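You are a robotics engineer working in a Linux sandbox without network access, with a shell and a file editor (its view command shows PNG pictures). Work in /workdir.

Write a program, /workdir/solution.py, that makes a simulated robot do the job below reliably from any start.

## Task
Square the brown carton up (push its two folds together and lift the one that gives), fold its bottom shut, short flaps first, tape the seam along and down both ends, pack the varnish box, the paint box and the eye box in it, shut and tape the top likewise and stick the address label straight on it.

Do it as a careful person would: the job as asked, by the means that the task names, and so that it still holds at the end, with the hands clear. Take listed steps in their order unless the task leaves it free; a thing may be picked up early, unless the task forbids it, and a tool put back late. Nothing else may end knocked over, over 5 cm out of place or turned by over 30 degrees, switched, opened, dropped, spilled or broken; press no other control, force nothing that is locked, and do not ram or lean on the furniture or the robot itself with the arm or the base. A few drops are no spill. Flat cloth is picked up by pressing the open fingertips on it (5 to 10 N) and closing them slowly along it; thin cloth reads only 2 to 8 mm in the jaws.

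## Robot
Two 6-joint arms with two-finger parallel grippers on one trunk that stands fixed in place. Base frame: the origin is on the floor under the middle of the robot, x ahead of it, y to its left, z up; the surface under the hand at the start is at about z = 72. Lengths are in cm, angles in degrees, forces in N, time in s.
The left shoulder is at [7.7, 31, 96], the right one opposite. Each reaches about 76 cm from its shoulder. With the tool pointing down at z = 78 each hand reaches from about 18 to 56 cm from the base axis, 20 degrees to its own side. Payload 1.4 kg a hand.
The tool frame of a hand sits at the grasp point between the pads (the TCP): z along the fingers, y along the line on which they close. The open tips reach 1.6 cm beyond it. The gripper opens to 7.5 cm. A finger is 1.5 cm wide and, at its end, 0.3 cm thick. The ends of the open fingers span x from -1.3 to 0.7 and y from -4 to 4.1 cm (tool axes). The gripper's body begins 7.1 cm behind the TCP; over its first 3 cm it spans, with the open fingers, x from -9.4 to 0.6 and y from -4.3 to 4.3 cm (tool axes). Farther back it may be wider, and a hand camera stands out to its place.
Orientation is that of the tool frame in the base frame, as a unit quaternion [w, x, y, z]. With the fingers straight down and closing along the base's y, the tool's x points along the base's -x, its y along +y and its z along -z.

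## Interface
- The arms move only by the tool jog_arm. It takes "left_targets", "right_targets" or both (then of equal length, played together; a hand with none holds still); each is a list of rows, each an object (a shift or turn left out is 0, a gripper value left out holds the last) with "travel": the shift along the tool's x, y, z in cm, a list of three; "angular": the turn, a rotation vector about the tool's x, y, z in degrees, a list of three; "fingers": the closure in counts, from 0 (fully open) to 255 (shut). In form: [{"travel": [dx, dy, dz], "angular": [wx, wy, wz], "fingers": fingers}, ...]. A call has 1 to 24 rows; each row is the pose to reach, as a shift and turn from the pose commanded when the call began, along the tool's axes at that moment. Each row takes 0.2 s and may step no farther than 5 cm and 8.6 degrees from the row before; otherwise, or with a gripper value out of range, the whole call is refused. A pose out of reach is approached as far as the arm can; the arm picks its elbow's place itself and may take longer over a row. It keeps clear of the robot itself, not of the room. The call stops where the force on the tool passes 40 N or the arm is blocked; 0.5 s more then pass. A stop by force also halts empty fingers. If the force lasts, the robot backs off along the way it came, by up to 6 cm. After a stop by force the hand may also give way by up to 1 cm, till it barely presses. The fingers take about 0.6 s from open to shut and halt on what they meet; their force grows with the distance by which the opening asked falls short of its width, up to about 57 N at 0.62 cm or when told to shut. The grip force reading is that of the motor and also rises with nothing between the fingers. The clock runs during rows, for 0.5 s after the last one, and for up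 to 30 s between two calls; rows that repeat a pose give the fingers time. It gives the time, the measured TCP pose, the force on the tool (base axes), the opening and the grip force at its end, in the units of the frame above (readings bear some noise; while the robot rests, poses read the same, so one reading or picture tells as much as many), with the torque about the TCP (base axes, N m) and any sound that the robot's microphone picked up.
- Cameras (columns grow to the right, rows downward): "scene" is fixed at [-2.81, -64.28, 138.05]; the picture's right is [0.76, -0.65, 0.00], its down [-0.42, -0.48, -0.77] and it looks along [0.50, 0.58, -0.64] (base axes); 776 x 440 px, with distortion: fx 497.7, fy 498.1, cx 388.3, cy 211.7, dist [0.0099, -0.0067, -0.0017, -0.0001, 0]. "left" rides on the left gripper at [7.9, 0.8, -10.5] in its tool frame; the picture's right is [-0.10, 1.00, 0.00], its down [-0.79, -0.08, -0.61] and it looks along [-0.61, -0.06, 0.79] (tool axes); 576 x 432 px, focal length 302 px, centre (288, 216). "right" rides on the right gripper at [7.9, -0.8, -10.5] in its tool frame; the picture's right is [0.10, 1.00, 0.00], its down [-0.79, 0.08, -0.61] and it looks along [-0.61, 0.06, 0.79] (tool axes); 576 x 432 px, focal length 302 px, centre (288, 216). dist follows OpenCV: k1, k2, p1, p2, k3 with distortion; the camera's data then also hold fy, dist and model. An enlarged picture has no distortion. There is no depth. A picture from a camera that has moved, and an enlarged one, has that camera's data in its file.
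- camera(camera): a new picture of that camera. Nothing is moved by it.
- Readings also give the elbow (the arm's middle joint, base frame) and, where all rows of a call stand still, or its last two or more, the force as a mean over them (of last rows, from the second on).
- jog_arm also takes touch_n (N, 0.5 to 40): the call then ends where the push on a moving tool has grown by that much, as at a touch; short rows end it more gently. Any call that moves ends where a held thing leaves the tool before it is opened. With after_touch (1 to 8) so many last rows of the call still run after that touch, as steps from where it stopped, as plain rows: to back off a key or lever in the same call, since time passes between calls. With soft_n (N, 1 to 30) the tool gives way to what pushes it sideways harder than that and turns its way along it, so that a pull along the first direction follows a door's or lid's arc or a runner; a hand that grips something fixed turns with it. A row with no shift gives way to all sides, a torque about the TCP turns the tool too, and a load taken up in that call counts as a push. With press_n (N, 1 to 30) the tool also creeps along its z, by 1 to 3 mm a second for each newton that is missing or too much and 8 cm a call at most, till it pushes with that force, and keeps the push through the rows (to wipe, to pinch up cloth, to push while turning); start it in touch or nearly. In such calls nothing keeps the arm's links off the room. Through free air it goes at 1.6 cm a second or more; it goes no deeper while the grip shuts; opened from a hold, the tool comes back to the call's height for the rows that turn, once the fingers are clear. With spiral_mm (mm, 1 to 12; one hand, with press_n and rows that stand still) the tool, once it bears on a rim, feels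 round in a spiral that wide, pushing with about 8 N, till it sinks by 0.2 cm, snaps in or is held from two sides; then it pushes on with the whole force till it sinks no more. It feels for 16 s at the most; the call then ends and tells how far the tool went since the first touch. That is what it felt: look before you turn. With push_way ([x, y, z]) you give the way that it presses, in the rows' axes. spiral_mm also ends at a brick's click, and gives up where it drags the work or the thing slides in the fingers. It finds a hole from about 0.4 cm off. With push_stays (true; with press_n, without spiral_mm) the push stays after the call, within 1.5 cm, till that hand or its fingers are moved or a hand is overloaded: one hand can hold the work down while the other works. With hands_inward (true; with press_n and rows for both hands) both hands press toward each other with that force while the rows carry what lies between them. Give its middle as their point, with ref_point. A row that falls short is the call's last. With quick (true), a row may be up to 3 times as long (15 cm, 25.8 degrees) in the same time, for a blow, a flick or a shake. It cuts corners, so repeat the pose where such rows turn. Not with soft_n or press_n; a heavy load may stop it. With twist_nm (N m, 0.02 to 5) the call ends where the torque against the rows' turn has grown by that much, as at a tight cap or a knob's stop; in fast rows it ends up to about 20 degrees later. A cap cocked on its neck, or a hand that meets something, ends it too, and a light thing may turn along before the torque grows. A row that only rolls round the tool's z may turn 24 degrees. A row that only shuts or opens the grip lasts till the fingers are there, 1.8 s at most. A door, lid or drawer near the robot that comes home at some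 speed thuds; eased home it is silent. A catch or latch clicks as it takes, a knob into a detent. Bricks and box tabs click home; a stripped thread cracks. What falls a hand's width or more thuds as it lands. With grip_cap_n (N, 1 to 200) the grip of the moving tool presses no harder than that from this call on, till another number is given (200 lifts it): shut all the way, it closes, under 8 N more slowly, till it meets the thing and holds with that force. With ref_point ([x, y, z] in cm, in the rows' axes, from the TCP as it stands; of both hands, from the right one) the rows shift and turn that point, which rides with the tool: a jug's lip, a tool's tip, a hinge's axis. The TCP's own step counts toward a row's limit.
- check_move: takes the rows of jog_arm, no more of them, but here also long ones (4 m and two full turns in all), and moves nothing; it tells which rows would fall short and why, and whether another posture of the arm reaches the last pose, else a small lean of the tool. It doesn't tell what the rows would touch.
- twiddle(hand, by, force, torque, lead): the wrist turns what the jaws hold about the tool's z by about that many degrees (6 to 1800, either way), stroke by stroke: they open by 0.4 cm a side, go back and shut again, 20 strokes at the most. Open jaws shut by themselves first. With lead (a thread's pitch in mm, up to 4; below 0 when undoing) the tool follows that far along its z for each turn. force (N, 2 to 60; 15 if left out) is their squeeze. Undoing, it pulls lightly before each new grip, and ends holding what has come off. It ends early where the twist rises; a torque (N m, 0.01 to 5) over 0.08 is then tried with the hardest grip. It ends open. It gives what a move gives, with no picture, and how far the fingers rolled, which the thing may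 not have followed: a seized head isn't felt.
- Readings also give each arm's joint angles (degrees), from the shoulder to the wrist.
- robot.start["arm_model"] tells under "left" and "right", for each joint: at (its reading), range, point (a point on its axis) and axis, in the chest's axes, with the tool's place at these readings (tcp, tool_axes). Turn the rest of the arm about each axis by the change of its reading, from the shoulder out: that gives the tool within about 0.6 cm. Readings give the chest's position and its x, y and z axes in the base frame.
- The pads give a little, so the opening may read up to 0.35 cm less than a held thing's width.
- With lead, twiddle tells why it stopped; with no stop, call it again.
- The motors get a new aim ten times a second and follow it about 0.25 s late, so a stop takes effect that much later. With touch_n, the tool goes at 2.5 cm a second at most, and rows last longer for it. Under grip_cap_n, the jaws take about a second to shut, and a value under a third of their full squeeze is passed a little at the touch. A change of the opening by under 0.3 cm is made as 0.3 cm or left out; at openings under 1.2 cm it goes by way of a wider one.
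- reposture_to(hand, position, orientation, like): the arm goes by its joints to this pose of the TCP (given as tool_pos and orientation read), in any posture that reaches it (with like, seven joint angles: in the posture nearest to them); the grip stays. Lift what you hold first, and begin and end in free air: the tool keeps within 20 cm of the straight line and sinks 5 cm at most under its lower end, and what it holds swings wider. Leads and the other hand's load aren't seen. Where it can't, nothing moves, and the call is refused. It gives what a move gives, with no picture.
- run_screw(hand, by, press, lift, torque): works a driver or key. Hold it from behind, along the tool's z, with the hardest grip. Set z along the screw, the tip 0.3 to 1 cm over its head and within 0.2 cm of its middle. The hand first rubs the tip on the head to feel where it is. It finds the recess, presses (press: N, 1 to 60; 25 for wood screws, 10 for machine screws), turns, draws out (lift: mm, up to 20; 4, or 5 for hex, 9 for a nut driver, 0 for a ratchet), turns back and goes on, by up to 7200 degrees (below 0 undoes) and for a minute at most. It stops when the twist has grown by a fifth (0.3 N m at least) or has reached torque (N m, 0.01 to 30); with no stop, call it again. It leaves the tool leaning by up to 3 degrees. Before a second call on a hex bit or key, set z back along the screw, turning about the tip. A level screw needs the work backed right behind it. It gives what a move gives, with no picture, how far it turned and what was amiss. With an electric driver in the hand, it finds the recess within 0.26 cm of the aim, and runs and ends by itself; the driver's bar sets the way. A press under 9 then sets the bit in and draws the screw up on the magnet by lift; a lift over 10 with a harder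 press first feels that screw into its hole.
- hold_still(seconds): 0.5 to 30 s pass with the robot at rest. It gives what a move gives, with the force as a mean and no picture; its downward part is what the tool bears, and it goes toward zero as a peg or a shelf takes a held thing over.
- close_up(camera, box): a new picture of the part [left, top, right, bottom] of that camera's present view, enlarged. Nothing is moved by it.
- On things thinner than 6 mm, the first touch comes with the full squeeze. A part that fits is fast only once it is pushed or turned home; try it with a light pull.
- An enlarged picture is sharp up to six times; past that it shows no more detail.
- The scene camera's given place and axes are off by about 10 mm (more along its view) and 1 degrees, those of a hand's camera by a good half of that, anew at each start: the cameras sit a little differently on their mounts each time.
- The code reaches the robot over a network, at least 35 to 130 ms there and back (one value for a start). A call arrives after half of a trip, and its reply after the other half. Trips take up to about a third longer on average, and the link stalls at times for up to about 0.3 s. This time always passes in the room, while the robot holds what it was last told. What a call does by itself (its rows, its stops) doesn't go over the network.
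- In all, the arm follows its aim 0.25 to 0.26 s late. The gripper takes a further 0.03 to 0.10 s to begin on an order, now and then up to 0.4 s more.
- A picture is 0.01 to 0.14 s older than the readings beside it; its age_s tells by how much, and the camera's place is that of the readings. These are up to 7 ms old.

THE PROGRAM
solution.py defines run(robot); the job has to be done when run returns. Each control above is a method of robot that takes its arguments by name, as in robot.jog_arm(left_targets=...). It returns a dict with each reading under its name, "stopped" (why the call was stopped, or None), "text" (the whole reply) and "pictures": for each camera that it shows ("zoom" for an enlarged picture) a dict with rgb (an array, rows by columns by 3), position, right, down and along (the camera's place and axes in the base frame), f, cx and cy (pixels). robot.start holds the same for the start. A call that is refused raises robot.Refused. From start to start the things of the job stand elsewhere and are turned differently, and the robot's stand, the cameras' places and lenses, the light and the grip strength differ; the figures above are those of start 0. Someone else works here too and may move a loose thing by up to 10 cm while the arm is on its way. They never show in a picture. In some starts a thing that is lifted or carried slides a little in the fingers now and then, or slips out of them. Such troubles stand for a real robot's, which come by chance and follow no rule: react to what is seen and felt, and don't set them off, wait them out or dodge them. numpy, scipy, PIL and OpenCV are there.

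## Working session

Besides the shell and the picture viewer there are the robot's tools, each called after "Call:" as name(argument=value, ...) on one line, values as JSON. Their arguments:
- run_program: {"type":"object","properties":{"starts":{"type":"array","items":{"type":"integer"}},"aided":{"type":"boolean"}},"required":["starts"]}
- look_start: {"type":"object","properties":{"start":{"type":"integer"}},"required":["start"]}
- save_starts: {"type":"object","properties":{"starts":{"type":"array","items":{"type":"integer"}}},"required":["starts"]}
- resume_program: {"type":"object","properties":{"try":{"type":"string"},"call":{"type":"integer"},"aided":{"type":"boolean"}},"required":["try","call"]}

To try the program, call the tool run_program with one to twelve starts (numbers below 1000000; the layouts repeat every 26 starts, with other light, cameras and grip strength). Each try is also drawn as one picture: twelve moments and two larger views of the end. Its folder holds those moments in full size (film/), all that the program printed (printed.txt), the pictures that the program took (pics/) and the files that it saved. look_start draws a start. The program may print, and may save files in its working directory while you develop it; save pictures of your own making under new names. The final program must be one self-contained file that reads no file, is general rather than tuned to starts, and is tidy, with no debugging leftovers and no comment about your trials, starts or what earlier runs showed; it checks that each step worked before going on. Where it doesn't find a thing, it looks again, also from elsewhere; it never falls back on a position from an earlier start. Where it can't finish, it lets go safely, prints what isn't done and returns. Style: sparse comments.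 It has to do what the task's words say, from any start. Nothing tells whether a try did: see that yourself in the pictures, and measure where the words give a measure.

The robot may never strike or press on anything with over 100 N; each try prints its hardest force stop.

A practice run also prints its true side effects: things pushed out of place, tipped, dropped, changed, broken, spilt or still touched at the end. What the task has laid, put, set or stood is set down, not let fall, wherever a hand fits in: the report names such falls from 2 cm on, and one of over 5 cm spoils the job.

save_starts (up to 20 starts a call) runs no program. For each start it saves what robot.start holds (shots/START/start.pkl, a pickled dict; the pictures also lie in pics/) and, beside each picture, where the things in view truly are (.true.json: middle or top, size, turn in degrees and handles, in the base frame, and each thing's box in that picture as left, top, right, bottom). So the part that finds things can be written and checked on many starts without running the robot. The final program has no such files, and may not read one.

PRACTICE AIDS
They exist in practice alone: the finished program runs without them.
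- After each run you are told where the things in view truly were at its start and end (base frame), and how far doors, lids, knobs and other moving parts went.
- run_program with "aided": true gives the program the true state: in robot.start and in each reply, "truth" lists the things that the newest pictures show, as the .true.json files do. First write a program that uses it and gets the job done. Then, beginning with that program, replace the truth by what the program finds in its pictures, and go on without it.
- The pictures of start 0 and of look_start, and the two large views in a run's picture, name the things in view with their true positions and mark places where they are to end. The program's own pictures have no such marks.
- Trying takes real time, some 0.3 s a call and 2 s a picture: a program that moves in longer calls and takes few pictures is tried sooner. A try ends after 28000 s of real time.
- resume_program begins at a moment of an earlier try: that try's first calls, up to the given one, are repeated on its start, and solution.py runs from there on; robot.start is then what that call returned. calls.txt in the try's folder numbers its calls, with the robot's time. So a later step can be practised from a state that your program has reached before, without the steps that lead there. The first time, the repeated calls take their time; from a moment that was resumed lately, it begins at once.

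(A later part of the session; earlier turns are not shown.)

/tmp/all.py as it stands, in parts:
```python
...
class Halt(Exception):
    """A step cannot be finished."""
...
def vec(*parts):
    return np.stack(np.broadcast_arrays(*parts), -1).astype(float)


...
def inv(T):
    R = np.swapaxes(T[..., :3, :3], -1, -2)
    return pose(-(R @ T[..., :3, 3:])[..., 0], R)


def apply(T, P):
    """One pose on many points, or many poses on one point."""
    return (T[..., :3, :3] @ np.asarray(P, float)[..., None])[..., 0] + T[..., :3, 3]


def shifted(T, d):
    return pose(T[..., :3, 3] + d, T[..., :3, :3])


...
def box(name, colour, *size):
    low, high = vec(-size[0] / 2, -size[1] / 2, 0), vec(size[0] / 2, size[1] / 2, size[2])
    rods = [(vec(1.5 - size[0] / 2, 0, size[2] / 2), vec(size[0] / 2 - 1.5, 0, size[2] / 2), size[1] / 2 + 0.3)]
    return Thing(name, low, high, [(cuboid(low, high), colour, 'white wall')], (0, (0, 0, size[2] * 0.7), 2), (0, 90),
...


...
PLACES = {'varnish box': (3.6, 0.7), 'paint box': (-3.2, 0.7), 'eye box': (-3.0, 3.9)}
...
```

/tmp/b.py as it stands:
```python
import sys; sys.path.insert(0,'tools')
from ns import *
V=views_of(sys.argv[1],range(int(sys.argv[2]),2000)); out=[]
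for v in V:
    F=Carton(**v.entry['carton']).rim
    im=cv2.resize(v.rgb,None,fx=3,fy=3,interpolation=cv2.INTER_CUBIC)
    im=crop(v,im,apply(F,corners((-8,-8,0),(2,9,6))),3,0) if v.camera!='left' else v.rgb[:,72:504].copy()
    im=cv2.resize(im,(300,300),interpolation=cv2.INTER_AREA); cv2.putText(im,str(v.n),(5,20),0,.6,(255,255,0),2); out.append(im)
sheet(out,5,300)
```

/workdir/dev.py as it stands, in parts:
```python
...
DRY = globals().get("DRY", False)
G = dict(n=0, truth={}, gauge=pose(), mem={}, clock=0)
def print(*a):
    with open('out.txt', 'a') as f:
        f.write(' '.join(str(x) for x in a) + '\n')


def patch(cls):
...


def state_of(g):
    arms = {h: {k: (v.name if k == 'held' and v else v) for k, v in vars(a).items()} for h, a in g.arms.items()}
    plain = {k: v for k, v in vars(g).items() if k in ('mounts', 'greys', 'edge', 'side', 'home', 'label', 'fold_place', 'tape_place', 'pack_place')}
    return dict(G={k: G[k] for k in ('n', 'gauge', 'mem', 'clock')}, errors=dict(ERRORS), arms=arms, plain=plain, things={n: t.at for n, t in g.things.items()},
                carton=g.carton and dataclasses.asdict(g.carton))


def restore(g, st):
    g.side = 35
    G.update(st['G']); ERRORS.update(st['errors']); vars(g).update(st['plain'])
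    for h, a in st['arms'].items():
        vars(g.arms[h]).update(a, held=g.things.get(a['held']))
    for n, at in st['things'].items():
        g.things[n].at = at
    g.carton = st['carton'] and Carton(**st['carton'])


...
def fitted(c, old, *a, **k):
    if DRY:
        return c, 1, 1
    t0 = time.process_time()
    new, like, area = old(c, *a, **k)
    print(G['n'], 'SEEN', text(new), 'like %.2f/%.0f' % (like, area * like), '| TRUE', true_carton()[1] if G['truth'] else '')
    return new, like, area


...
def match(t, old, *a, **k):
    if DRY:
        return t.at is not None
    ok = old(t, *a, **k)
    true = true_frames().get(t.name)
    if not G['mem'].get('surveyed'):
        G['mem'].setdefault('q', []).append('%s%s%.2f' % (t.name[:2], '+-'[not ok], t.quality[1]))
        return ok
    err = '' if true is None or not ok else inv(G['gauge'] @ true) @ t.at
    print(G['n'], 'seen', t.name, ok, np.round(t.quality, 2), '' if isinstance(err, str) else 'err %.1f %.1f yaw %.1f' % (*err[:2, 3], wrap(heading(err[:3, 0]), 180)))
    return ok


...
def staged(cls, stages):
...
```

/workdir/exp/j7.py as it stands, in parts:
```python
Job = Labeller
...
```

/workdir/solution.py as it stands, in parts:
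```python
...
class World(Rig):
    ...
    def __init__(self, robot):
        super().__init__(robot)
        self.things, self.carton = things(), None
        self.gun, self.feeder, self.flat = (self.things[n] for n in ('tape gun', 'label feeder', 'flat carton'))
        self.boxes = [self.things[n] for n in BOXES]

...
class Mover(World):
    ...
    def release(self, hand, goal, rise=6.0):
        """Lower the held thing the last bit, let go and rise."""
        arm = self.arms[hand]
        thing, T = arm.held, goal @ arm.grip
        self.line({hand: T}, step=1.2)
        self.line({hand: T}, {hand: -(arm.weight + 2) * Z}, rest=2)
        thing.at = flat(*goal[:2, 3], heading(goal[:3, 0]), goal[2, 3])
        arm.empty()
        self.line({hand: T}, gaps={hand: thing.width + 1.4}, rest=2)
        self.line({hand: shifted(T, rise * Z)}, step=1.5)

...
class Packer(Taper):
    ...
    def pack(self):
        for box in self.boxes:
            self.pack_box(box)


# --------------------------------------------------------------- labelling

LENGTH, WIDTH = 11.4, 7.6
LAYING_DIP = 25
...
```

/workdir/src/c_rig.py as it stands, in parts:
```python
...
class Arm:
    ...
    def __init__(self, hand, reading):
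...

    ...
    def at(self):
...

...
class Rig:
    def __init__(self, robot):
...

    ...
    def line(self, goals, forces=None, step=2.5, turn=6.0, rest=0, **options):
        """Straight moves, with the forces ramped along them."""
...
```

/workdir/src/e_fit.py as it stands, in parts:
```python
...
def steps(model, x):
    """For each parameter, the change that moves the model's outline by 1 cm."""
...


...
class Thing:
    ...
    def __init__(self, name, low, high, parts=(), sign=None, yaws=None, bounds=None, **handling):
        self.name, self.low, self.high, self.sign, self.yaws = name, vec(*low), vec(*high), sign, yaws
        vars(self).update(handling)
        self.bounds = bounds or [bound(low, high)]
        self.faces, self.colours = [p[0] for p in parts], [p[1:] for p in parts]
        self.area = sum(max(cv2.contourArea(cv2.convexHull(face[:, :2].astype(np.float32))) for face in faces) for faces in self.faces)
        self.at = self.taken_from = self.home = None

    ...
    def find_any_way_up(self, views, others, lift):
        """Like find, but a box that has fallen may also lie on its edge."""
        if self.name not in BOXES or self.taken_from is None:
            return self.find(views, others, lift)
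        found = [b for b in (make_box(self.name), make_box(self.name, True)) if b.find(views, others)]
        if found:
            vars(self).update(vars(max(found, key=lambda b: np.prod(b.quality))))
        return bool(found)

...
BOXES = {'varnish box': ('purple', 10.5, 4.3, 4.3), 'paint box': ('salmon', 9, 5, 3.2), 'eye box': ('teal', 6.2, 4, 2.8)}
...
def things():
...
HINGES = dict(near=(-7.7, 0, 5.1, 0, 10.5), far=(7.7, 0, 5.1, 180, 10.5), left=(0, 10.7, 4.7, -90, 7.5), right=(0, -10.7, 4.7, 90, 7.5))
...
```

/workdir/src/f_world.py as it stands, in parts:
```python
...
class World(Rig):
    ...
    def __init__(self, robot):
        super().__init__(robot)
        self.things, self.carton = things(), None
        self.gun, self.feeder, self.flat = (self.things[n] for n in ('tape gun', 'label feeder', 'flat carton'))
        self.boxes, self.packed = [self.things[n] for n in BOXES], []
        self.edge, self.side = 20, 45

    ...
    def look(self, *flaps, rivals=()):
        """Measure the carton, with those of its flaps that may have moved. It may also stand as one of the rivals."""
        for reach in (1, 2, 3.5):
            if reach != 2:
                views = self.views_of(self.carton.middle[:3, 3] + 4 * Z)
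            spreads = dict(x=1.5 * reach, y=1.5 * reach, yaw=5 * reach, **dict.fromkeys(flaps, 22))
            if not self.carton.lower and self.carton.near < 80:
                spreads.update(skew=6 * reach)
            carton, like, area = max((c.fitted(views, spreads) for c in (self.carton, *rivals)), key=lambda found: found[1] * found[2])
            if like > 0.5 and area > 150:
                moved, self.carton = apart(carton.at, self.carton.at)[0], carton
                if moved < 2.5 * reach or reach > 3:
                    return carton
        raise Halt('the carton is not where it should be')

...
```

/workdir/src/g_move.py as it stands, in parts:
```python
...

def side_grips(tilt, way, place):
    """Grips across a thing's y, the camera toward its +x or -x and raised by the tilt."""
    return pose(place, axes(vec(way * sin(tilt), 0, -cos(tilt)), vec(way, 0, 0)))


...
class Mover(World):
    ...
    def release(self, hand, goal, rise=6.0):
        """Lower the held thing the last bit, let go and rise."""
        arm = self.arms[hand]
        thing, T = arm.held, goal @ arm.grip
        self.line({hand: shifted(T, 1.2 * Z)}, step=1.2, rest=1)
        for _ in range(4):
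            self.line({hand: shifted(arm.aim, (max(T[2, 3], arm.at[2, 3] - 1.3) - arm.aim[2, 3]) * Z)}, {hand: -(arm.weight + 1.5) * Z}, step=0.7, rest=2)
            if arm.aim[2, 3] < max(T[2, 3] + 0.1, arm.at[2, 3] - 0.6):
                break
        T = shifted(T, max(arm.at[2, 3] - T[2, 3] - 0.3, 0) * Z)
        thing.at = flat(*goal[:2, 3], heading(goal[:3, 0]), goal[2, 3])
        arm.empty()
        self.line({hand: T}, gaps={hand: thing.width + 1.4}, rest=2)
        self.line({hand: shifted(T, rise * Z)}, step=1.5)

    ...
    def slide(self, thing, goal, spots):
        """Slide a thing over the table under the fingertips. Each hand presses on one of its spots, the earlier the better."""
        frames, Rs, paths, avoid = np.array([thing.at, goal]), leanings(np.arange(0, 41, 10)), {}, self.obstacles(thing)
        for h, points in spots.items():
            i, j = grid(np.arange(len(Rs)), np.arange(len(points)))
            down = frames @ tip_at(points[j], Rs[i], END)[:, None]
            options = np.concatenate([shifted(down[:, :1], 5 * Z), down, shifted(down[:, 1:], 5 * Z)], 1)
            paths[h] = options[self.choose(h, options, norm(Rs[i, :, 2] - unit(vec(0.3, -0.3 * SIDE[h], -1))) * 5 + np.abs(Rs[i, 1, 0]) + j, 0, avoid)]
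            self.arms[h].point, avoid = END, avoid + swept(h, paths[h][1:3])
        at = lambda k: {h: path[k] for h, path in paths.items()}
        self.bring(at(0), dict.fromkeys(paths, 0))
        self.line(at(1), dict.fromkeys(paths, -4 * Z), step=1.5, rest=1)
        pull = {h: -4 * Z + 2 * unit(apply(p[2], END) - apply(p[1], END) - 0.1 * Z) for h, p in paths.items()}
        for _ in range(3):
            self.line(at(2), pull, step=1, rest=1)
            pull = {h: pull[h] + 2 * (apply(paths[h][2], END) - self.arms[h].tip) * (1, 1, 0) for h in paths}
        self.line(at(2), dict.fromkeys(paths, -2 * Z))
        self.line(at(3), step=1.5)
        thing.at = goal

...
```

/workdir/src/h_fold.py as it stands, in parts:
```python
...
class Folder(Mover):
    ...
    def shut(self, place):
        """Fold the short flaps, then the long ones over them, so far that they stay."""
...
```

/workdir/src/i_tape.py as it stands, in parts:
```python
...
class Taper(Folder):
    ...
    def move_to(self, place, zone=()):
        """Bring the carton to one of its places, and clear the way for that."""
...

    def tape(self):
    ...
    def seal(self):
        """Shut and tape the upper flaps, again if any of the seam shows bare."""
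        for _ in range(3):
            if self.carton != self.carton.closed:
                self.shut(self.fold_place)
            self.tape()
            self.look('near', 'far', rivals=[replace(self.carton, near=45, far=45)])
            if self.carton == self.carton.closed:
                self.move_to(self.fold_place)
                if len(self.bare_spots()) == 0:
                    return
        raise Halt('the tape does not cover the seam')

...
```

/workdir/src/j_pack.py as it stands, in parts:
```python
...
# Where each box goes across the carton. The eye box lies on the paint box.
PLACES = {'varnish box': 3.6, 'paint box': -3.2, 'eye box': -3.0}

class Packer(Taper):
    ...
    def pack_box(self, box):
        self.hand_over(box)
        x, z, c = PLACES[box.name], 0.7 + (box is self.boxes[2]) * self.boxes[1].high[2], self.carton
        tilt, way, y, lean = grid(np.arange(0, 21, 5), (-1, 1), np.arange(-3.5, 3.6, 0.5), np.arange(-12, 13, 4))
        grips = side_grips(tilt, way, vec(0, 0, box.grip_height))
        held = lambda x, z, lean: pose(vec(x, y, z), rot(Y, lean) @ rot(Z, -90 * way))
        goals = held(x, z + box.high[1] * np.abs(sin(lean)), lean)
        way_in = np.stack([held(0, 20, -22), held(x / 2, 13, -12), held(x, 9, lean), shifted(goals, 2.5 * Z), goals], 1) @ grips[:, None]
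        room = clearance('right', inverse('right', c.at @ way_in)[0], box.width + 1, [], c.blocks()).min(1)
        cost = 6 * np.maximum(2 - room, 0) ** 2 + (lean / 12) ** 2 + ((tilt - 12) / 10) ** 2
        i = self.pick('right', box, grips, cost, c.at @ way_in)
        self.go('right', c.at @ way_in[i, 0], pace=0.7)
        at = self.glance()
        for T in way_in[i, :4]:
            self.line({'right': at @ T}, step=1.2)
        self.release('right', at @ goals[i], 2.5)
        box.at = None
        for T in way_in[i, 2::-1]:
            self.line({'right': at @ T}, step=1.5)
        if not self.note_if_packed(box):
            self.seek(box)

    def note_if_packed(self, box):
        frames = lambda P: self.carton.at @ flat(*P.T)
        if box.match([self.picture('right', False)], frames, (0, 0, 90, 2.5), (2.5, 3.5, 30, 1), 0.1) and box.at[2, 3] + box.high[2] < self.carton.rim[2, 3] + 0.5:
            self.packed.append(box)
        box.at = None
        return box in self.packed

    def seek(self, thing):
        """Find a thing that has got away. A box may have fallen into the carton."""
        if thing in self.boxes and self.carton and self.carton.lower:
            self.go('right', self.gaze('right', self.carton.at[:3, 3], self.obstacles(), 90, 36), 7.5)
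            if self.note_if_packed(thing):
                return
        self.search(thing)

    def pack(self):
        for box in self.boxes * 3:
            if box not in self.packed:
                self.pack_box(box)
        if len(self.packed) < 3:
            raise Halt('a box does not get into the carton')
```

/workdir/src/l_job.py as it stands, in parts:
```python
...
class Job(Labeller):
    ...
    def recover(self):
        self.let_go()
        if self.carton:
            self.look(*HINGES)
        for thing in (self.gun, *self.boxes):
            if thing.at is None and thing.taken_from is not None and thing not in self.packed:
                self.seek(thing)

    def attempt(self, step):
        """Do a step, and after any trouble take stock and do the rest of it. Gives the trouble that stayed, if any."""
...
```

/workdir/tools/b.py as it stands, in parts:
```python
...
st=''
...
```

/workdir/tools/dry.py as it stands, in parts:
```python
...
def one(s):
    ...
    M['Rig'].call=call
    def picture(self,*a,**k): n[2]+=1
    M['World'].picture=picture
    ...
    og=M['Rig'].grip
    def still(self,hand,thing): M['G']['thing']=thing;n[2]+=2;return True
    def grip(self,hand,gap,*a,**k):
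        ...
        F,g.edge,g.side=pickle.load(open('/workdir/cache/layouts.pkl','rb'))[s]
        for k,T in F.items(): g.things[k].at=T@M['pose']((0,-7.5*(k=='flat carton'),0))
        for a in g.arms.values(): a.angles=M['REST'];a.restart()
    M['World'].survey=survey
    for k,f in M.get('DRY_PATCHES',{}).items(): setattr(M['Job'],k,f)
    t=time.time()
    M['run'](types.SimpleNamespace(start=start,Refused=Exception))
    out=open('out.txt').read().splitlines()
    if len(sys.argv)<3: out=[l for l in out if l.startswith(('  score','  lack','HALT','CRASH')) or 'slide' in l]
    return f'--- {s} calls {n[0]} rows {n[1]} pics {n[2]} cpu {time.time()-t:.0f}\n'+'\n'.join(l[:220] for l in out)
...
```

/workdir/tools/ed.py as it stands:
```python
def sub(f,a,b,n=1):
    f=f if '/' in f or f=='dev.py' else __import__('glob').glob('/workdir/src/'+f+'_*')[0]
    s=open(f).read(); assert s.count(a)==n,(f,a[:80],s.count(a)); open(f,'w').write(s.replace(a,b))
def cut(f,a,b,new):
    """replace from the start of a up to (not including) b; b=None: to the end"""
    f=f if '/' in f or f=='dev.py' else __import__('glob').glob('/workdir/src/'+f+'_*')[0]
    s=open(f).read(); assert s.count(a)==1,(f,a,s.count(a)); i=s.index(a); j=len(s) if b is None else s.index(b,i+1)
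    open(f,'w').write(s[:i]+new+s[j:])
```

```bash
cd /workdir && PYTHONPATH=tools python3 - <<'E'
from ed import *
cut('g','''        self.line({hand: shifted(T, 1.2 * Z)}, step=1.2, rest=1)''','''        T = shifted(T, max(arm.at''','''        self.line({hand: T}, step=1.2)
        self.line({hand: T}, {hand: -(arm.weight + 2) * Z}, rest=2)
''')
cut('i','''        for _ in range(3):
            if self.carton != self.carton.closed:''','''        raise Halt('the tape does not cover''','''        for turn in range(4):
            if self.carton != self.carton.closed:
                self.shut(self.fold_place)
            else:
                self.move_to(self.fold_place)
                if len(self.bare_spots()) == 0:
                    return
            if turn < 3:
                self.tape()
                self.look(*HINGES)
''')
sub('f','''        for reach in (1, 2, 3.5):
            if reach != 2:''','''        if flaps and self.carton == self.carton.closed:
            rivals = [replace(self.carton, near=45, far=45)]
        for reach in (1, 2, 3.5):
            if reach != 2:''')
cut('j','''        x, z, c = PLACES''','''        tilt, way''','''        c, under = self.carton, self.boxes[1]
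        x, near_y, z = (*np.clip(under.inside[:2], -3.2, 3.2), under.high[2] + 0.7) if box is self.boxes[2] else (PLACES[box.name], None, 0.7)
''')
sub('j',"""PLACES = {'varnish box': 3.6, 'paint box': -3.2, 'eye box': -3.0}""","""PLACES = {'varnish box': 3.6, 'paint box': -3.2}""")
sub('j','''((tilt - 12) / 10) ** 2
''','''((tilt - 12) / 10) ** 2
        if near_y is not None:
            cost += 4 * np.maximum(np.abs(y - near_y) - 1.5, 0) ** 2
''')
cut('j','''        if box.match(''','''    def seek''','''        if box.match([self.picture('right', False)], frames, (0, 0, 90, 2.5), (2.5, 3.5, 30, 1), 0.1):
            box.inside = apply(inv(self.carton.at), box.at[:3, 3])
        box.at = None
        return box.inside is not None

''')
cut('j','''        for box in self.boxes * 3:''',None,'''        for box in self.boxes:
            for _ in range(3):
                if box.inside is None:
                    self.pack_box(box)
            if box.inside is None:
                raise Halt(f'the {box.name} does not get into the carton')
''')
sub('f','self.boxes, self.packed = [self.things[n] for n in BOXES], []','self.boxes = [self.things[n] for n in BOXES]')
sub('e','self.at = self.taken_from = self.home = None','self.at = self.taken_from = self.home = self.inside = None')
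sub('l','thing not in self.packed','thing.inside is None')
sub('e','''            vars(self).update(vars(max(found, key=lambda b: np.prod(b.quality))))''','''            vars(self).update(vars(max(found, key=lambda b: np.prod(b.quality))), taken_from=self.taken_from)''')
# dev
sub('dev.py',"""('mounts', 'greys', 'edge', 'side', 'home', 'label', 'fold_place', 'tape_place', 'pack_place')""","""('mounts', 'greys', 'edge', 'side', 'fold_place', 'pinched', 'label_at')""")
sub('dev.py',"""                carton=g.carton and""","""                extra={n: {k: getattr(t, k) for k in ('home', 'taken_from', 'inside')} for n, t in g.things.items()}, carton=g.carton and""")
sub('dev.py',"""    g.carton = st['carton'] and""","""        vars(g.things[n]).update(st.get('extra', {}).get(n, {}))
    g.carton = st['carton'] and""")
sub('dev.py','''    if DRY:
        return c, 1, 1
''','''    if DRY:
        return c, 1, 999
''')
sub('dev.py','''        return t.at is not None
''','''        if t.name in BOXES and t.at is None:
            t.at = G['g'].carton.at @ G['goal']
        return t.at is not None
''')
open('exp/full.py','w').write('''
def _init(e, *a):
    Exception.__init__(e, *a)
    print('TROUBLE', G['n'], *a, [f.name for f in traceback.extract_stack() if f.name not in ('<lambda>', 'f', '_init', 'run', 'attempt', 'stage')][-5:])
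Halt.__init__ = _init

@patch(Mover)
def release(g, old, hand, goal, *a):
    if g.carton: G['goal'] = inv(g.carton.at) @ goal
    old(g, hand, goal, *a)

@patch(Packer)
def note_if_packed(g, old, box):
    ok = old(g, box)
    if not DRY:
        t = G.get('now', {}).get(box.name)
        print('  inside', box.inside, t and (apply(inv(g.carton.at) @ G['gauge'], t['centre']).round(1), t['yaw'], t['tilt']))
    return ok

@patch(Taper)
def bare_spots(g, old):
    if DRY: return []
    bare = old(g)
    print(G['n'], 'bare', bare[:, 1:].tolist())
    return bare

if DRY:
    fit = lambda v, m, c, guess, *a, **k: (vec(*guess), 99, 1)
    Job.recover = lambda g: 1 / 0

def stage(k):
    def f(g):
        trouble = g.attempt([*(s for _, s in g.steps()), g.let_go][k])
        if trouble: raise trouble
    return f
run = staged(Job, [(n, stage(k)) for k, n in enumerate('survey square stand seal1 turn pack seal2 label gun clear'.split())])
''')
sub('tools/dry.py',"l.startswith(('  score','  lack','HALT','CRASH'))","l.startswith(('  score','  lack','HALT','TROUBLE','CRASH')) and 'ZeroDiv' not in l")
sub('tools/dry.py',"""    def picture(self,*a,**k): n[2]+=1""","""    def picture(self,*a,**k): n[2]+=1""")
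sub('tools/dry.py',"""M['G']['thing']=thing;n[2]+=2;return True""","""n[2]+=2;M['G'].update({'thing':thing} if hasattr(thing,'width') else {});return True""")
E
python3 tools/b.py exp/full.py && timeout 570 python3 tools/dry.py all
```

```text
--- 0 calls 560 rows 4410 pics 139 cpu 17
14 > slide flat carton [ 40.  -24.3] {'right': array([[  0., -11.,   1.],
  score 10 ['left'] ['plan_fold', 'plan_fold'] 12 [5.4 5.4 3.  1.4 0.7 5.4] z [ 0.2  -0.35 -0.91] x [-0.13  0.91 -0.38]
  score 24 ['right'] ['f', 'pick'] 7 [5.4 5.4 5.4 4.3 1.  0.5 0.5] z [ 0.09 -0.   -1.  ] x [ 1.   -0.    0.09]
  score 39 ['right'] ['f', 'pick'] 9 [5.4 5.4 5.4 3.6 1.4 0.1 0.1] z [ 0.  0. -1.] x [ 0.87 -0.5   0.  ]
  score 20 ['right'] ['f', 'pick'] 8 [5.4 5.4 5.4 2.2 1.1 0.9 0.6] z [-0.09  0.15 -0.98] x [-0.49  0.85  0.17]
  score 6 ['left'] ['plan_fold', 'plan_fold'] 12 [5.4 5.4 3.4 1.9 1.  5.4] z [ 0.14 -0.24 -0.96] x [ 0.19  0.96 -0.21]
  score 10 ['left'] ['label', 'peel_label'] 0 [1.4 0.6 1.9 5.4] z [ 0.91  0.22 -0.34] x [ 0.23 -0.97  0.  ]
--- 1 calls 526 rows 4086 pics 133 cpu 17
  score 9 ['left', 'right'] ['folding_place', 'station'] 12 7 [1.8 1.8 5.4 5.4 5.4 5.4 2.  0.9] [1.8 1.8 5.4 5.4 5.4 5.4 4.2 4.4] z [ 0.65 -0.69 -0.31] x [-0.41  0.02 -0.91]
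14 > slide flat carton [ 36.6 -22.4] {'right': array([[  0., -11.,   1.],
  score 8 ['left'] ['plan_fold', 'plan_fold'] 5 [5.4 5.4 3.5 2.  0.8 5.4] z [ 0.14 -0.24 -0.96] x [ 0.19  0.96 -0.21]
  score 11 ['right'] ['tape', 'station'] 25 [5.4 5.4 5.4 5.4 5.4 5.4 1.6 2.6 5.4 4.8] z [ 0.7   0.57 -0.42] x [-0.39 -0.19 -0.9 ]
  score 23 ['right'] ['f', 'pick'] 28 [5.4 4.5 5.4 4.3 1.  0.5 0.5] z [-0.04 -0.08 -1.  ] x [-0.5  -0.86  0.09]
  score 39 ['right'] ['f', 'pick'] 6 [5.4 5.4 5.4 3.6 1.4 0.1 0.1] z [ 0.  0. -1.] x [ 1. -0.  0.]
  score 20 ['right'] ['f', 'pick'] 11 [4.2 3.2 5.4 2.2 1.1 0.9 0.6] z [-0.15  0.09 -0.98] x [-0.85  0.49  0.17]
  score 103 ['right'] ['tape', 'station'] 25 [5.4 5.4 5.4 5.4 5.4 5.4 5.4 0.  5.4 5.4] z [ 0.72  0.55 -0.42] x [-0.39 -0.18 -0.9 ]
  score 20 ['left'] ['label', 'peel_label'] 47 [3.8 0.9 2.5 5.4] z [ 0.66  0.26 -0.71] x [-0.37  0.93 -0.  ]
TROUBLE 526 the left hand cannot reach its work ['label', 'lay_label', 'line', 'follow', 'command']
--- 2 calls 348 rows 2675 pics 85 cpu 14
  score 67 ['left', 'right'] ['folding_place', 'station'] 10 10 [1.8 1.8 5.4 5.4 5.2 5.4 0.4 1.2] [1.8 1.8 5.4 5.4 5.4 5.4 5.4 5.4] z [ 0.69 -0.66 -0.31] x [-0.41  0.   -0.91]
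  score 29 ['left', 'right'] ['square_up', 'opening_place'] 4 24 [3.5 0.6 4.6 1.8 1.8] [5.4 5.4 5.4 2.7 1.8 1.8] z [ 0.11 -0.43 -0.9 ] x [-0.99 -0.16 -0.05]
  score 29 ['left', 'right'] ['square_up', 'opening_place'] 4 24 [3.5 0.6 4.6 1.8 1.8] [5.4 5.4 5.4 2.7 1.8 1.8] z [ 0.11 -0.43 -0.9 ] x [-0.99 -0.16 -0.05]
25 > slide flat carton [46.2 -8.2] {'right': array([[  0., -11.,   1.],
  score 68 ['left'] ['f', 'slide'] 34 [-1.4 -1.4 -0.4  1.3] z [ 0.49 -0.41 -0.77] x [-0.74 -0.67 -0.11]
  score 20 ['left', 'right'] ['square_up', 'opening_place'] 4 24 [3.5 0.6 4.6 1.8 1.8] [5.4 5.4 5.4 2.7 1.8 1.8] z [ 0.11 -0.43 -0.9 ] x [-0.99 -0.16 -0.05]
  score 12 ['right'] ['trap_short_flaps', 'palm'] 0 [5.4 5.4 5.4] z [ 0.12  0.72 -0.68] x [-0.13  0.69  0.71]
  score 107 ['left'] ['f', 'pick'] 23 [ 5.4  5.4 -0.3 -0.6] z [ 0.09 -0.15 -0.98] x [-0.49  0.85 -0.17]
277 > slide varnish box [42. -4.] {'left': array([[ 0. ,  0. ,  4.3],
  score 19 ['left'] ['f', 'slide'] 5 [1.2 0.1 0.1 1.2] z [ 0.    0.17 -0.98] x [-0.34 -0.93 -0.16]
285 > slide varnish box [42. -4.] {'left': array([[ 0. ,  0. ,  4.3],
  score 19 ['left'] ['f', 'slide'] 5 [1.2 0.1 0.1 1.2] z [ 0.    0.17 -0.98] x [-0.34 -0.93 -0.16]
  score 105 ['left'] ['f', 'pick'] 20 [ 0.9 -0.6 -0.3 -0.6] z [-0.   -0.17 -0.98] x [ 0.    0.98 -0.17]
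  lack 0.8 left ['f', 'pick', 'go']
303 > slide varnish box [42. -4.] {'left': array([[ 0. ,  0. ,  4.3],
  score 19 ['left'] ['f', 'slide'] 5 [1.2 0.1 0.1 1.2] z [ 0.    0.17 -0.98] x [-0.34 -0.93 -0.16]
311 > slide varnish box [42. -4.] {'left': array([[ 0. ,  0. ,  4.3],
  score 19 ['left'] ['f', 'slide'] 5 [1.2 0.1 0.1 1.2] z [ 0.    0.17 -0.98] x [-0.34 -0.93 -0.16]
  score 105 ['left'] ['f', 'pick'] 20 [ 0.9 -0.6 -0.3 -0.6] z [-0.   -0.17 -0.98] x [ 0.    0.98 -0.17]
  lack 0.8 left ['f', 'pick', 'go']
  score 82 ['right'] ['f', 'pick'] 25 [-0.5 -1.3  5.4  4.9  1.5  0.2 -0.8] z [ 0.  0. -1.] x [-0. -1.  0.]
  score 256 ['left'] ['f', 'pick'] 16 [5.4 2.1 1.1 0.6] z [-0.   -0.5  -0.87] x [ 0.    0.87 -0.5 ]
TROUBLE 348 the left hand cannot reach its work ['hand_over', 'shift_box', 'shift', 'pick', 'choose']
--- 3 calls 337 rows 2602 pics 87 cpu 11
2 > slide paint box [50.9 10.9] {'left': array([[ 0. ,  0. ,  3.2],
23 > slide flat carton [ 46.3 -15. ] {'right': array([[  0., -11.,   1.],
  score 25 ['right'] ['f', 'pick'] 26 [5.4 4.  5.4 4.3 1.  0.5 0.4] z [ 0.08 -0.04 -1.  ] x [ 0.86 -0.5   0.09]
  score 96 ['right'] ['f', 'pick'] 2 [ 5.4  5.4  5.4  2.2 -0.3 -0.5 -0.8] z [-0.09  0.15 -0.98] x [-0.49  0.85  0.17]
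322 > slide eye box [62.4  4.1] {'left': array([[ 0. ,  0. ,  2.8],
330 > slide eye box [62.4  4.1] {'left': array([[ 0. ,  0. ,  2.8],
  score 228 ['left'] ['f', 'pick'] -6 [3.  1.4 3.7 3.4] z [ 0.45  0.22 -0.87] x [0.78 0.38 0.5 ]
TROUBLE 337 the left hand cannot reach its work ['hand_over', 'shift_box', 'shift', 'pick', 'choose']
--- 4 calls 545 rows 4304 pics 133 cpu 15
  score 13 ['left', 'right'] ['square_up', 'opening_place'] 14 15 [5.4 5.4 5.4 1.7 1. ] [5.  0.3 5.4 5.4 1.8 1.8] z [ 0.03 -0.44 -0.9 ] x [-1.    0.04 -0.05]
  score 13 ['left', 'right'] ['square_up', 'opening_place'] 14 15 [5.4 5.4 5.4 1.7 1. ] [5.  0.3 5.4 5.4 1.8 1.8] z [ 0.03 -0.44 -0.9 ] x [-1.    0.04 -0.05]
16 > slide flat carton [ 33.6 -28.6] {'right': array([[  0., -11.,   1.],
  score 7 ['left', 'right'] ['square_up', 'opening_place'] 14 15 [5.4 5.4 5.4 1.7 1. ] [5.  0.3 5.4 5.4 1.8 1.8] z [ 0.03 -0.44 -0.9 ] x [-1.    0.04 -0.05]
  score 11 ['left'] ['plan_fold', 'plan_fold'] 7 [5.4 5.4 3.  1.4 0.7 5.4] z [ 0.2  -0.35 -0.91] x [-0.13  0.91 -0.38]
  score 23 ['right'] ['f', 'pick'] 21 [5.4 4.2 5.4 4.3 1.  0.5 0.5] z [-0.04 -0.08 -1.  ] x [-0.5  -0.86  0.09]
  score 39 ['right'] ['f', 'pick'] 25 [5.4 4.7 5.4 3.6 1.4 0.1 0.1] z [ 0.  0. -1.] x [ 0.5  -0.87  0.  ]
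  score 18 ['right'] ['f', 'pick'] 9 [5.4 5.4 5.4 2.2 1.1 0.9 0.7] z [ 0.17  0.   -0.98] x [0.98 0.   0.17]
  score 6 ['left'] ['plan_fold', 'plan_fold'] 6 [5.4 5.4 3.4 1.9 1.  5.4] z [ 0.14 -0.24 -0.96] x [ 0.19  0.96 -0.21]
--- 5 calls 545 rows 4328 pics 133 cpu 15
  score 9 ['left', 'right'] ['folding_place', 'station'] 15 5 [1.8 1.8 5.4 5.4 5.4 5.4 0.3 0.3] [1.8 1.8 5.4 5.4 5.4 5.4 5.4 5.4] z [ 0.62 -0.72 -0.31] x [-0.4   0.04 -0.91]
26 > slide flat carton [ 37.2 -33.5] {'right': array([[  0., -11.,   1.],
  score 15 ['left'] ['plan_fold', 'plan_fold'] 1 [5.4 5.4 3.  1.4 0.7 5.4] z [ 0.2  -0.35 -0.91] x [-0.13  0.91 -0.38]
  score 23 ['right'] ['f', 'pick'] 12 [5.4 4.3 5.4 4.3 1.  0.5 0.5] z [-0.04  0.08 -1.  ] x [-0.5   0.86  0.09]
  score 70 ['right'] ['f', 'pick'] 1 [ 5.4  3.5  5.4  2.9  0.9 -0.3 -0.4] z [-0.04  0.08 -1.  ] x [-0.5   0.86  0.09]
  score 16 ['right'] ['f', 'pick'] 7 [5.4 5.4 5.4 2.2 1.1 0.9 0.8] z [ 0.15 -0.09 -0.98] x [ 0.85 -0.49  0.17]
  score 10 ['left'] ['plan_fold', 'plan_fold'] 22 [5.4 5.4 3.  1.4 0.7 5.4] z [ 0.2  -0.35 -0.91] x [-0.13  0.91 -0.38]
--- 6 calls 547 rows 4163 pics 139 cpu 15
14 > slide flat carton [ 42.1 -29.9] {'right': array([[  0., -11.,   1.],
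  score 23 ['right'] ['f', 'pick'] 16 [5.4 4.3 5.4 4.3 1.  0.5 0.5] z [ 0.08 -0.04 -1.  ] x [ 0.86 -0.5   0.09]
  score 39 ['right'] ['f', 'pick'] 5 [5.4 5.4 5.4 3.6 1.4 0.1 0.1] z [ 0.  0. -1.] x [-0.5   0.87  0.  ]
  score 23 ['right'] ['f', 'pick'] 2 [5.4 5.4 5.4 2.2 1.1 0.9 0.6] z [-0.09  0.15 -0.98] x [-0.49  0.85  0.17]
--- 7 calls 567 rows 4450 pics 139 cpu 16
14 > slide flat carton [ 48.4 -24.1] {'right': array([[  0., -11.,   1.],
  score 7 ['left'] ['plan_fold', 'plan_fold'] 6 [5.4 5.4 3.5 2.  0.8 5.4] z [ 0.14 -0.24 -0.96] x [ 0.19  0.96 -0.21]
  score 16 ['left'] ['f', 'pick'] 30 [5.4 3.2 2.8 1.6] z [ 0.32  0.56 -0.77] x [-0.38 -0.66 -0.64]
  score 27 ['right'] ['f', 'pick'] 21 [3.4 1.5 5.4 4.3 1.  0.5 0.4] z [ 0.08 -0.04 -1.  ] x [ 0.86 -0.5   0.09]
  score 26 ['left'] ['f', 'pick'] 56 [1.3 0.9 1.6 1.2] z [ 0.5  -0.06 -0.87] x [-0.86  0.11 -0.5 ]
  score 41 ['right'] ['f', 'pick'] 19 [2.7 1.1 5.4 3.6 1.4 0.1 0.1] z [ 0.  0. -1.] x [ 0.87 -0.5   0.  ]
  score 22 ['right'] ['f', 'pick'] 12 [5.4 4.2 5.4 2.2 1.1 0.9 0.5] z [ 0.15 -0.09 -0.98] x [ 0.85 -0.49  0.17]
--- 8 calls 578 rows 4428 pics 141 cpu 18
12 > slide paint box [44.5  4.6] {'left': array([[ 0. ,  0. ,  3.2],
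19 > slide paint box [44.5  4.6] {'left': array([[ 0. ,  0. ,  3.2],
  score 14 ['left'] ['f', 'pick'] 23 [1.1 0.2 4.8 0.6] z [ 0.  0. -1.] x [0. 1. 0.]
38 > slide flat carton [ 42.3 -23. ] {'right': array([[  0., -11.,   1.],
  score 8 ['left'] ['plan_fold', 'plan_fold'] 5 [5.4 5.4 3.5 2.  0.8 5.4] z [ 0.14 -0.24 -0.96] x [ 0.19  0.96 -0.21]
  score 23 ['right'] ['f', 'pick'] 20 [4.3 4.2 5.4 4.3 1.  0.5 0.5] z [-0.09  0.   -1.  ] x [-1.    0.    0.09]
  score 39 ['right'] ['f', 'pick'] 24 [4.3 4.2 5.4 3.6 1.4 0.1 0.1] z [ 0.  0. -1.] x [-1.  0.  0.]
  score 20 ['right'] ['f', 'pick'] 7 [5.4 5.4 5.4 2.2 1.1 0.9 0.6] z [ 0.17 -0.   -0.98] x [ 0.98 -0.    0.17]
--- 9 calls 557 rows 4409 pics 134 cpu 17
  score 9 ['left', 'right'] ['square_up', 'opening_place'] 11 12 [5.2 5.4 5.4 1.8 1.8] [5.4 1.1 5.4 5.4 0.7 1.8] z [ 0.02 -0.44 -0.9 ] x [-1.    0.04 -0.05]
2 > slide flat carton [ 34.8 -25.7] {'right': array([[  0., -11.,   1.],
  score 10 ['left'] ['plan_fold', 'plan_fold'] 12 [5.4 5.4 3.  1.4 0.7 5.4] z [ 0.2  -0.35 -0.91] x [-0.13  0.91 -0.38]
  score 24 ['right'] ['f', 'pick'] 21 [5.4 4.7 5.4 4.3 1.  0.5 0.5] z [ 0.04 -0.08 -1.  ] x [ 0.5  -0.86  0.09]
277 > slide paint box [34.8 12.2] {'left': array([[ 0. ,  0. ,  3.2],
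  score 39 ['right'] ['f', 'pick'] 13 [2.6 2.5 5.4 3.6 1.4 0.1 0.1] z [ 0.  0. -1.] x [-0.5   0.87  0.  ]
  score 20 ['right'] ['f', 'pick'] 8 [5.4 5.4 5.4 2.2 1.1 0.9 0.6] z [ 0.17  0.   -0.98] x [0.98 0.   0.17]
  score 6 ['left'] ['plan_fold', 'plan_fold'] 12 [5.4 5.4 3.4 1.9 1.  5.4] z [ 0.14 -0.24 -0.96] x [ 0.19  0.96 -0.21]
--- 10 calls 553 rows 4248 pics 139 cpu 18
14 > slide flat carton [ 39.4 -21.4] {'right': array([[  0., -11.,   1.],
  score 25 ['right'] ['f', 'pick'] 7 [5.4 5.4 5.4 4.3 1.  0.5 0.4] z [ 0.09 -0.   -1.  ] x [ 1.   -0.    0.09]
  score 39 ['right'] ['f', 'pick'] 23 [5.4 5.4 5.4 3.6 1.4 0.1 0.1] z [ 0.  0. -1.] x [ 0.87 -0.5   0.  ]
  score 21 ['right'] ['f', 'pick'] 7 [2.7 2.7 5.4 2.2 1.1 0.9 0.6] z [-0.09  0.15 -0.98] x [-0.49  0.85  0.17]
  score 7 ['right'] ['tape', 'station'] 25 [5.4 5.4 5.4 5.4 5.4 5.4 5.4 1.3 5.4 5.4] z [ 0.68  0.6  -0.42] x [-0.38 -0.2  -0.9 ]
  score 6 ['left'] ['label', 'peel_label'] 11 [5.4 5.4 5.4 5.4] z [ 0.85 -0.18 -0.5 ] x [-0.21 -0.98  0.  ]
--- 11 calls 518 rows 4073 pics 131 cpu 16
  score 8 ['left', 'right'] ['folding_place', 'station'] 15 5 [1.8 1.8 5.4 5.4 5.4 5.4 0.3 0.3] [1.8 1.8 5.4 5.4 5.4 5.4 5.4 5.4] z [ 0.62 -0.72 -0.31] x [-0.4   0.04 -0.91]
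14 > slide flat carton [ 36.3 -29.7] {'right': array([[  0., -11.,   1.],
  score 15 ['left'] ['plan_fold', 'plan_fold'] 1 [5.4 5.4 3.  1.4 0.7 5.4] z [ 0.2  -0.35 -0.91] x [-0.13  0.91 -0.38]
139 > slide eye box [40.4 -0.1] {'left': array([[ 0. ,  0. ,  2.8],
  score 16 ['left'] ['f', 'carry'] 5 [-0.2  5.4  5.4  5.4  5.4  0.6 -0.2  0.6] z [ 0.67 -0.65 -0.36] x [-0.44  0.05 -0.9 ]
  score 24 ['right'] ['f', 'pick'] 4 [5.4 2.9 5.4 4.3 1.  0.5 0.5] z [ 0.09 -0.   -1.  ] x [ 1.   -0.    0.09]
  score 40 ['right'] ['f', 'pick'] 4 [5.4 5.4 5.4 3.6 1.4 0.1 0.1] z [ 0.  0. -1.] x [ 1. -0.  0.]
  score 17 ['right'] ['f', 'pick'] 22 [5.4 4.8 5.4 2.2 1.1 0.9 0.8] z [-0.   -0.17 -0.98] x [-0.   -0.98  0.17]
  score 10 ['left'] ['plan_fold', 'plan_fold'] 22 [5.4 5.4 3.  1.4 0.7 5.4] z [ 0.2  -0.35 -0.91] x [-0.13  0.91 -0.38]
  score 18 ['right'] ['tape', 'station'] 27 [5.4 5.4 5.4 5.4 5.4 5.4 5.4 1.3 5.4 5.4] z [ 0.68  0.6  -0.42] x [-0.38 -0.2  -0.9 ]
  score 16 ['left'] ['label', 'peel_label'] 38 [1.7 0.3 1.3 5.4] z [ 0.79  0.2  -0.57] x [-0.24  0.97 -0.  ]
TROUBLE 518 the left hand cannot reach its work ['label', 'lay_label', 'line', 'follow', 'command']
--- 12 calls 537 rows 4157 pics 133 cpu 16
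15 > slide flat carton [ 41.8 -29.2] {'right': array([[  0., -11.,   1.],
  score 8 ['left'] ['plan_fold', 'plan_fold'] 5 [5.4 5.4 3.5 2.  0.8 5.4] z [ 0.14 -0.24 -0.96] x [ 0.19  0.96 -0.21]
  score 23 ['right'] ['f', 'pick'] 13 [5.4 3.5 5.4 4.3 1.  0.5 0.5] z [-0.07  0.06 -1.  ] x [-0.76  0.64  0.09]
  score 39 ['right'] ['f', 'pick'] 14 [5.4 5.4 5.4 3.6 1.4 0.1 0.1] z [ 0.  0. -1.] x [ 0.87 -0.5   0.  ]
  score 23 ['right'] ['f', 'pick'] 2 [5.4 5.4 5.4 2.2 1.1 0.9 0.6] z [-0.09  0.15 -0.98] x [-0.49  0.85  0.17]
--- 13 calls 551 rows 4230 pics 139 cpu 17
14 > slide flat carton [ 41.4 -14.8] {'right': array([[  0., -11.,   1.],
  score 25 ['right'] ['f', 'pick'] 13 [5.4 5.4 5.4 4.3 1.  0.5 0.4] z [ 0.08 -0.04 -1.  ] x [ 0.86 -0.5   0.09]
  score 68 ['right'] ['f', 'pick'] 3 [ 3.2  3.2  5.4  2.9  0.9 -0.3 -0.4] z [-0.04  0.08 -1.  ] x [-0.5   0.86  0.09]
  score 20 ['right'] ['f', 'pick'] 7 [5.4 5.4 5.4 2.2 1.1 0.9 0.6] z [-0.09  0.15 -0.98] x [-0.49  0.85  0.17]
  score 12 ['right'] ['tape', 'station'] 25 [5.4 5.4 5.4 5.4 5.4 5.4 5.4 1.3 5.4 5.4] z [ 0.68  0.6  -0.42] x [-0.38 -0.2  -0.9 ]
--- 14 calls 577 rows 4494 pics 143 cpu 19
  score 25 ['left', 'right'] ['square_up', 'opening_place'] 12 12 [4.1 1.5 5.4 1.8 1.8] [5.4 5.4 5.4 5.4 1.8 1.8] z [ 0.08 -0.43 -0.9 ] x [-0.99 -0.09 -0.05]
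  score 25 ['left', 'right'] ['square_up', 'opening_place'] 12 12 [4.1 1.5 5.4 1.8 1.8] [5.4 5.4 5.4 5.4 1.8 1.8] z [ 0.08 -0.43 -0.9 ] x [-0.99 -0.09 -0.05]
36 > slide flat carton [39.7  9.4] {'right': array([[  0., -11.,   1.],
  score 7 ['right'] ['views_of', 'gaze'] 14 [3.6] z [ 0.59 -0.05 -0.8 ] x [ 0.57 -0.67  0.47]
  score 18 ['left', 'right'] ['square_up', 'opening_place'] 12 12 [4.1 1.5 5.4 1.8 1.8] [5.4 5.4 5.4 5.4 1.8 1.8] z [ 0.08 -0.43 -0.9 ] x [-0.99 -0.09 -0.05]
  score 15 ['right'] ['views_of', 'gaze'] 16 [2.8] z [ 0.65  0.08 -0.76] x [ 0.75 -0.23  0.61]
  score 25 ['right'] ['f', 'pick'] 6 [5.4 5.4 5.4 4.3 1.  0.5 0.4] z [ 0.09  0.   -1.  ] x [1.   0.   0.09]
  score 66 ['right'] ['f', 'pick'] 5 [ 5.4  4.1  5.4  2.9  0.9 -0.3 -0.4] z [-0.04  0.08 -1.  ] x [-0.5   0.86  0.09]
  score 23 ['right'] ['f', 'pick'] 2 [4.7 2.9 5.4 2.2 1.1 0.9 0.6] z [-0.09  0.15 -0.98] x [-0.49  0.85  0.17]
  score 6 ['left'] ['label', 'peel_label'] 11 [5.4 5.4 5.4 5.4] z [ 0.87 -0.01 -0.5 ] x [-0.01 -1.    0.  ]
--- 15 calls 543 rows 4336 pics 134 cpu 16
  score 7 ['left'] ['plan_fold', 'plan_fold'] 6 [5.4 5.4 3.5 2.  0.8 5.4] z [ 0.14 -0.24 -0.96] x [ 0.19  0.96 -0.21]
  score 30 ['right'] ['f', 'pick'] 2 [2.1 2.1 5.4 4.3 1.  0.5 0.4] z [-0.04  0.08 -1.  ] x [-0.5   0.86  0.09]
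  score 41 ['right'] ['f', 'pick'] 7 [4.3 3.3 5.4 3.6 1.4 0.1 0.1] z [ 0.  0. -1.] x [ 0.87 -0.5   0.  ]
  score 22 ['right'] ['f', 'pick'] 7 [5.4 5.4 5.4 2.2 1.1 0.9 0.5] z [ 0.15 -0.09 -0.98] x [ 0.85 -0.49  0.17]
--- 16 calls 545 rows 4190 pics 136 cpu 17
  score 8 ['left'] ['f', 'pick'] 22 [4.1 1.3 3.5 1.3] z [ 0.  0. -1.] x [-1.   -0.07  0.  ]
  score 25 ['right'] ['f', 'pick'] 8 [3.3 3.2 5.4 4.3 1.  0.5 0.4] z [-0.04  0.08 -1.  ] x [-0.5   0.86  0.09]
  score 96 ['right'] ['f', 'pick'] 2 [ 5.4  5.4  5.4  2.2 -0.3 -0.5 -0.8] z [-0.09  0.15 -0.98] x [-0.49  0.85  0.17]
  score 23 ['right'] ['f', 'pick'] 2 [5.4 5.4 5.4 2.2 1.1 0.9 0.6] z [-0.09  0.15 -0.98] x [-0.49  0.85  0.17]
--- 17 calls 163 rows 1252 pics 46 cpu 6
24 > slide flat carton [ 39.8 -29.3] {'right': array([[  0., -11.,   1.],
  score 10 ['left'] ['plan_fold', 'plan_fold'] 17 [5.4 5.4 3.  1.4 0.7 5.4] z [ 0.2  -0.35 -0.91] x [-0.13  0.91 -0.38]
  score 274 ['right'] ['f', 'pick'] -17 [5.4 5.4 5.4 5.4] z [ 0.14  0.1  -0.98] x [0.79 0.59 0.17]
TROUBLE 163 the right hand cannot reach its work ['ready_gun', 'move_gun', 'shift', 'pick', 'choose']
--- 18 calls 530 rows 4128 pics 135 cpu 17
  score 8 ['left', 'right'] ['square_up', 'opening_place'] 7 11 [2.3 5.2 5.4 1.8 1.8] [4.1 0.6 5.4 5.4 1.8 1.8] z [ 0.06 -0.44 -0.9 ] x [-1.   -0.04 -0.05]
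  score 8 ['left', 'right'] ['square_up', 'opening_place'] 7 11 [2.3 5.2 5.4 1.8 1.8] [4.1 0.6 5.4 5.4 1.8 1.8] z [ 0.06 -0.44 -0.9 ] x [-1.   -0.04 -0.05]
24 > slide flat carton [ 42.7 -10.9] {'right': array([[  0., -11.,   1.],
  score 25 ['right'] ['f', 'pick'] 11 [5.4 5.1 5.4 4.3 1.  0.5 0.4] z [-0.08  0.04 -1.  ] x [-0.86  0.5   0.09]
  score 70 ['right'] ['f', 'pick'] 1 [ 5.4  5.4  5.4  2.9  0.9 -0.3 -0.4] z [-0.04  0.08 -1.  ] x [-0.5   0.86  0.09]
  score 24 ['right'] ['f', 'pick'] 2 [5.4 5.4 5.4 2.2 1.1 0.9 0.6] z [ 0.17  0.   -0.98] x [0.98 0.   0.17]
TROUBLE 530 the left hand cannot reach its work ['label', 'lay_label', 'line', 'follow', 'command']
--- 19 calls 519 rows 3994 pics 132 cpu 16
  score 26 ['right'] ['f', 'pick'] 4 [5.4 5.2 5.4 4.3 1.  0.5 0.4] z [ 0.08 -0.04 -1.  ] x [ 0.86 -0.5   0.09]
  score 39 ['right'] ['f', 'pick'] 12 [5.1 4.3 5.4 3.6 1.4 0.1 0.1] z [ 0.  0. -1.] x [ 0.87 -0.5   0.  ]
  score 21 ['right'] ['f', 'pick'] 6 [5.4 5.4 5.4 2.2 1.1 0.9 0.6] z [ 0.17 -0.   -0.98] x [ 0.98 -0.    0.17]
  score 11 ['left'] ['label', 'peel_label'] 30 [0.6 1.7 1.9 5.4] z [ 0.71  0.5  -0.5 ] x [-0.57  0.82 -0.  ]
TROUBLE 519 the left hand cannot reach its work ['label', 'lay_label', 'line', 'follow', 'command']
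--- 20 calls 546 rows 4203 pics 136 cpu 17
  score 26 ['right'] ['f', 'pick'] 5 [5.4 5.4 5.4 4.3 1.  0.5 0.4] z [-0.04  0.08 -1.  ] x [-0.5   0.86  0.09]
  score 96 ['right'] ['f', 'pick'] 2 [ 5.4  4.   5.4  2.2 -0.3 -0.5 -0.8] z [-0.09  0.15 -0.98] x [-0.49  0.85  0.17]
  score 20 ['right'] ['f', 'pick'] 7 [5.4 5.3 5.4 2.2 1.1 0.9 0.6] z [ 0.15 -0.09 -0.98] x [ 0.85 -0.49  0.17]
--- 21 calls 547 rows 4202 pics 134 cpu 16
2 > slide flat carton [ 37.3 -23. ] {'right': array([[  0., -11.,   1.],
  score 7 ['left'] ['plan_fold', 'plan_fold'] 10 [5.4 5.4 3.5 2.  0.8 5.4] z [ 0.14 -0.24 -0.96] x [ 0.19  0.96 -0.21]
  score 26 ['right'] ['f', 'pick'] 7 [5.4 4.  5.4 4.3 1.  0.5 0.4] z [ 0.09 -0.   -1.  ] x [ 1.   -0.    0.09]
274 > slide paint box [47.1  3.2] {'left': array([[ 0. ,  0. ,  3.2],
  score 39 ['right'] ['f', 'pick'] 21 [1.9 1.9 5.4 3.6 1.4 0.1 0.1] z [ 0.  0. -1.] x [-0.87  0.5   0.  ]
  score 25 ['right'] ['f', 'pick'] 2 [5.4 5.4 5.4 2.2 1.1 0.9 0.6] z [ 0.17 -0.   -0.98] x [ 0.98 -0.    0.17]
  score 6 ['left'] ['label', 'peel_label'] 12 [5.4 5.4 5.4 5.4] z [ 0.87  0.   -0.5 ] x [ 0. -1.  0.]
--- 22 calls 541 rows 4173 pics 131 cpu 15
  score 29 ['right'] ['f', 'pick'] 2 [5.3 5.2 5.4 4.3 1.  0.5 0.4] z [-0.04  0.08 -1.  ] x [-0.5   0.86  0.09]
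265 > slide paint box [51.5 15.9] {'left': array([[ 0. ,  0. ,  3.2],
  score 68 ['right'] ['f', 'pick'] 3 [ 3.2  3.2  5.4  2.9  0.9 -0.3 -0.4] z [-0.04  0.08 -1.  ] x [-0.5   0.86  0.09]
  score 20 ['right'] ['f', 'pick'] 7 [5.4 5.4 5.4 2.2 1.1 0.9 0.6] z [-0.09  0.15 -0.98] x [-0.49  0.85  0.17]
--- 23 calls 548 rows 4186 pics 134 cpu 16
2 > slide flat carton [ 41.7 -12.2] {'right': array([[  0., -11.,   1.],
244 > slide varnish box [45.3 22.5] {'left': array([[ 0. ,  0. ,  4.3],
  score 29 ['right'] ['f', 'pick'] 2 [5.3 5.2 5.4 4.3 1.  0.5 0.4] z [-0.04  0.08 -1.  ] x [-0.5   0.86  0.09]
  score 70 ['right'] ['f', 'pick'] 1 [ 5.4  5.4  5.4  2.9  0.9 -0.3 -0.4] z [-0.04  0.08 -1.  ] x [-0.5   0.86  0.09]
  score 20 ['right'] ['f', 'pick'] 7 [5.4 5.4 5.4 2.2 1.1 0.9 0.6] z [-0.09  0.15 -0.98] x [-0.49  0.85  0.17]
--- 24 calls 552 rows 4299 pics 139 cpu 16
14 > slide flat carton [ 46.5 -13.8] {'right': array([[  0., -11.,   1.],
  score 26 ['right'] ['f', 'pick'] 4 [5.4 4.  5.4 4.3 1.  0.5 0.4] z [ 0.08 -0.04 -1.  ] x [ 0.86 -0.5   0.09]
  score 66 ['right'] ['f', 'pick'] 5 [ 5.4  5.4  5.4  2.9  0.9 -0.3 -0.4] z [-0.04  0.08 -1.  ] x [-0.5   0.86  0.09]
  score 23 ['right'] ['f', 'pick'] 2 [5.4 5.4 5.4 2.2 1.1 0.9 0.6] z [-0.09  0.15 -0.98] x [-0.49  0.85  0.17]
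--- 25 calls 540 rows 4237 pics 133 cpu 16
24 > slide flat carton [ 32.  -31.3] {'right': array([[  0., -11.,   1.],
  score 7 ['right'] ['views_of', 'gaze'] 2 [5.1] z [ 0.37 -0.02 -0.93] x [-0.63 -0.74 -0.24]
  score 10 ['left'] ['plan_fold', 'plan_fold'] 19 [5.4 5.4 3.  1.5 0.8 5.4] z [ 0.2  -0.35 -0.91] x [-0.13  0.91 -0.38]
  score 23 ['right'] ['f', 'pick'] 15 [5.4 3.5 5.4 4.3 1.  0.5 0.5] z [-0.08  0.04 -1.  ] x [-0.86  0.5   0.09]
  score 39 ['right'] ['f', 'pick'] 29 [3.7 1.  5.4 3.6 1.4 0.1 0.1] z [ 0.  0. -1.] x [-0.87  0.5   0.  ]
  score 18 ['right'] ['f', 'pick'] 7 [5.4 5.4 5.4 2.2 1.1 0.9 0.7] z [ 0.17 -0.   -0.98] x [ 0.98 -0.    0.17]
  score 15 ['right'] ['tape', 'station'] 25 [5.4 5.4 5.4 5.4 5.4 5.4 5.4 1.3 5.4 5.4] z [ 0.68  0.6  -0.42] x [-0.38 -0.2  -0.9 ]
```

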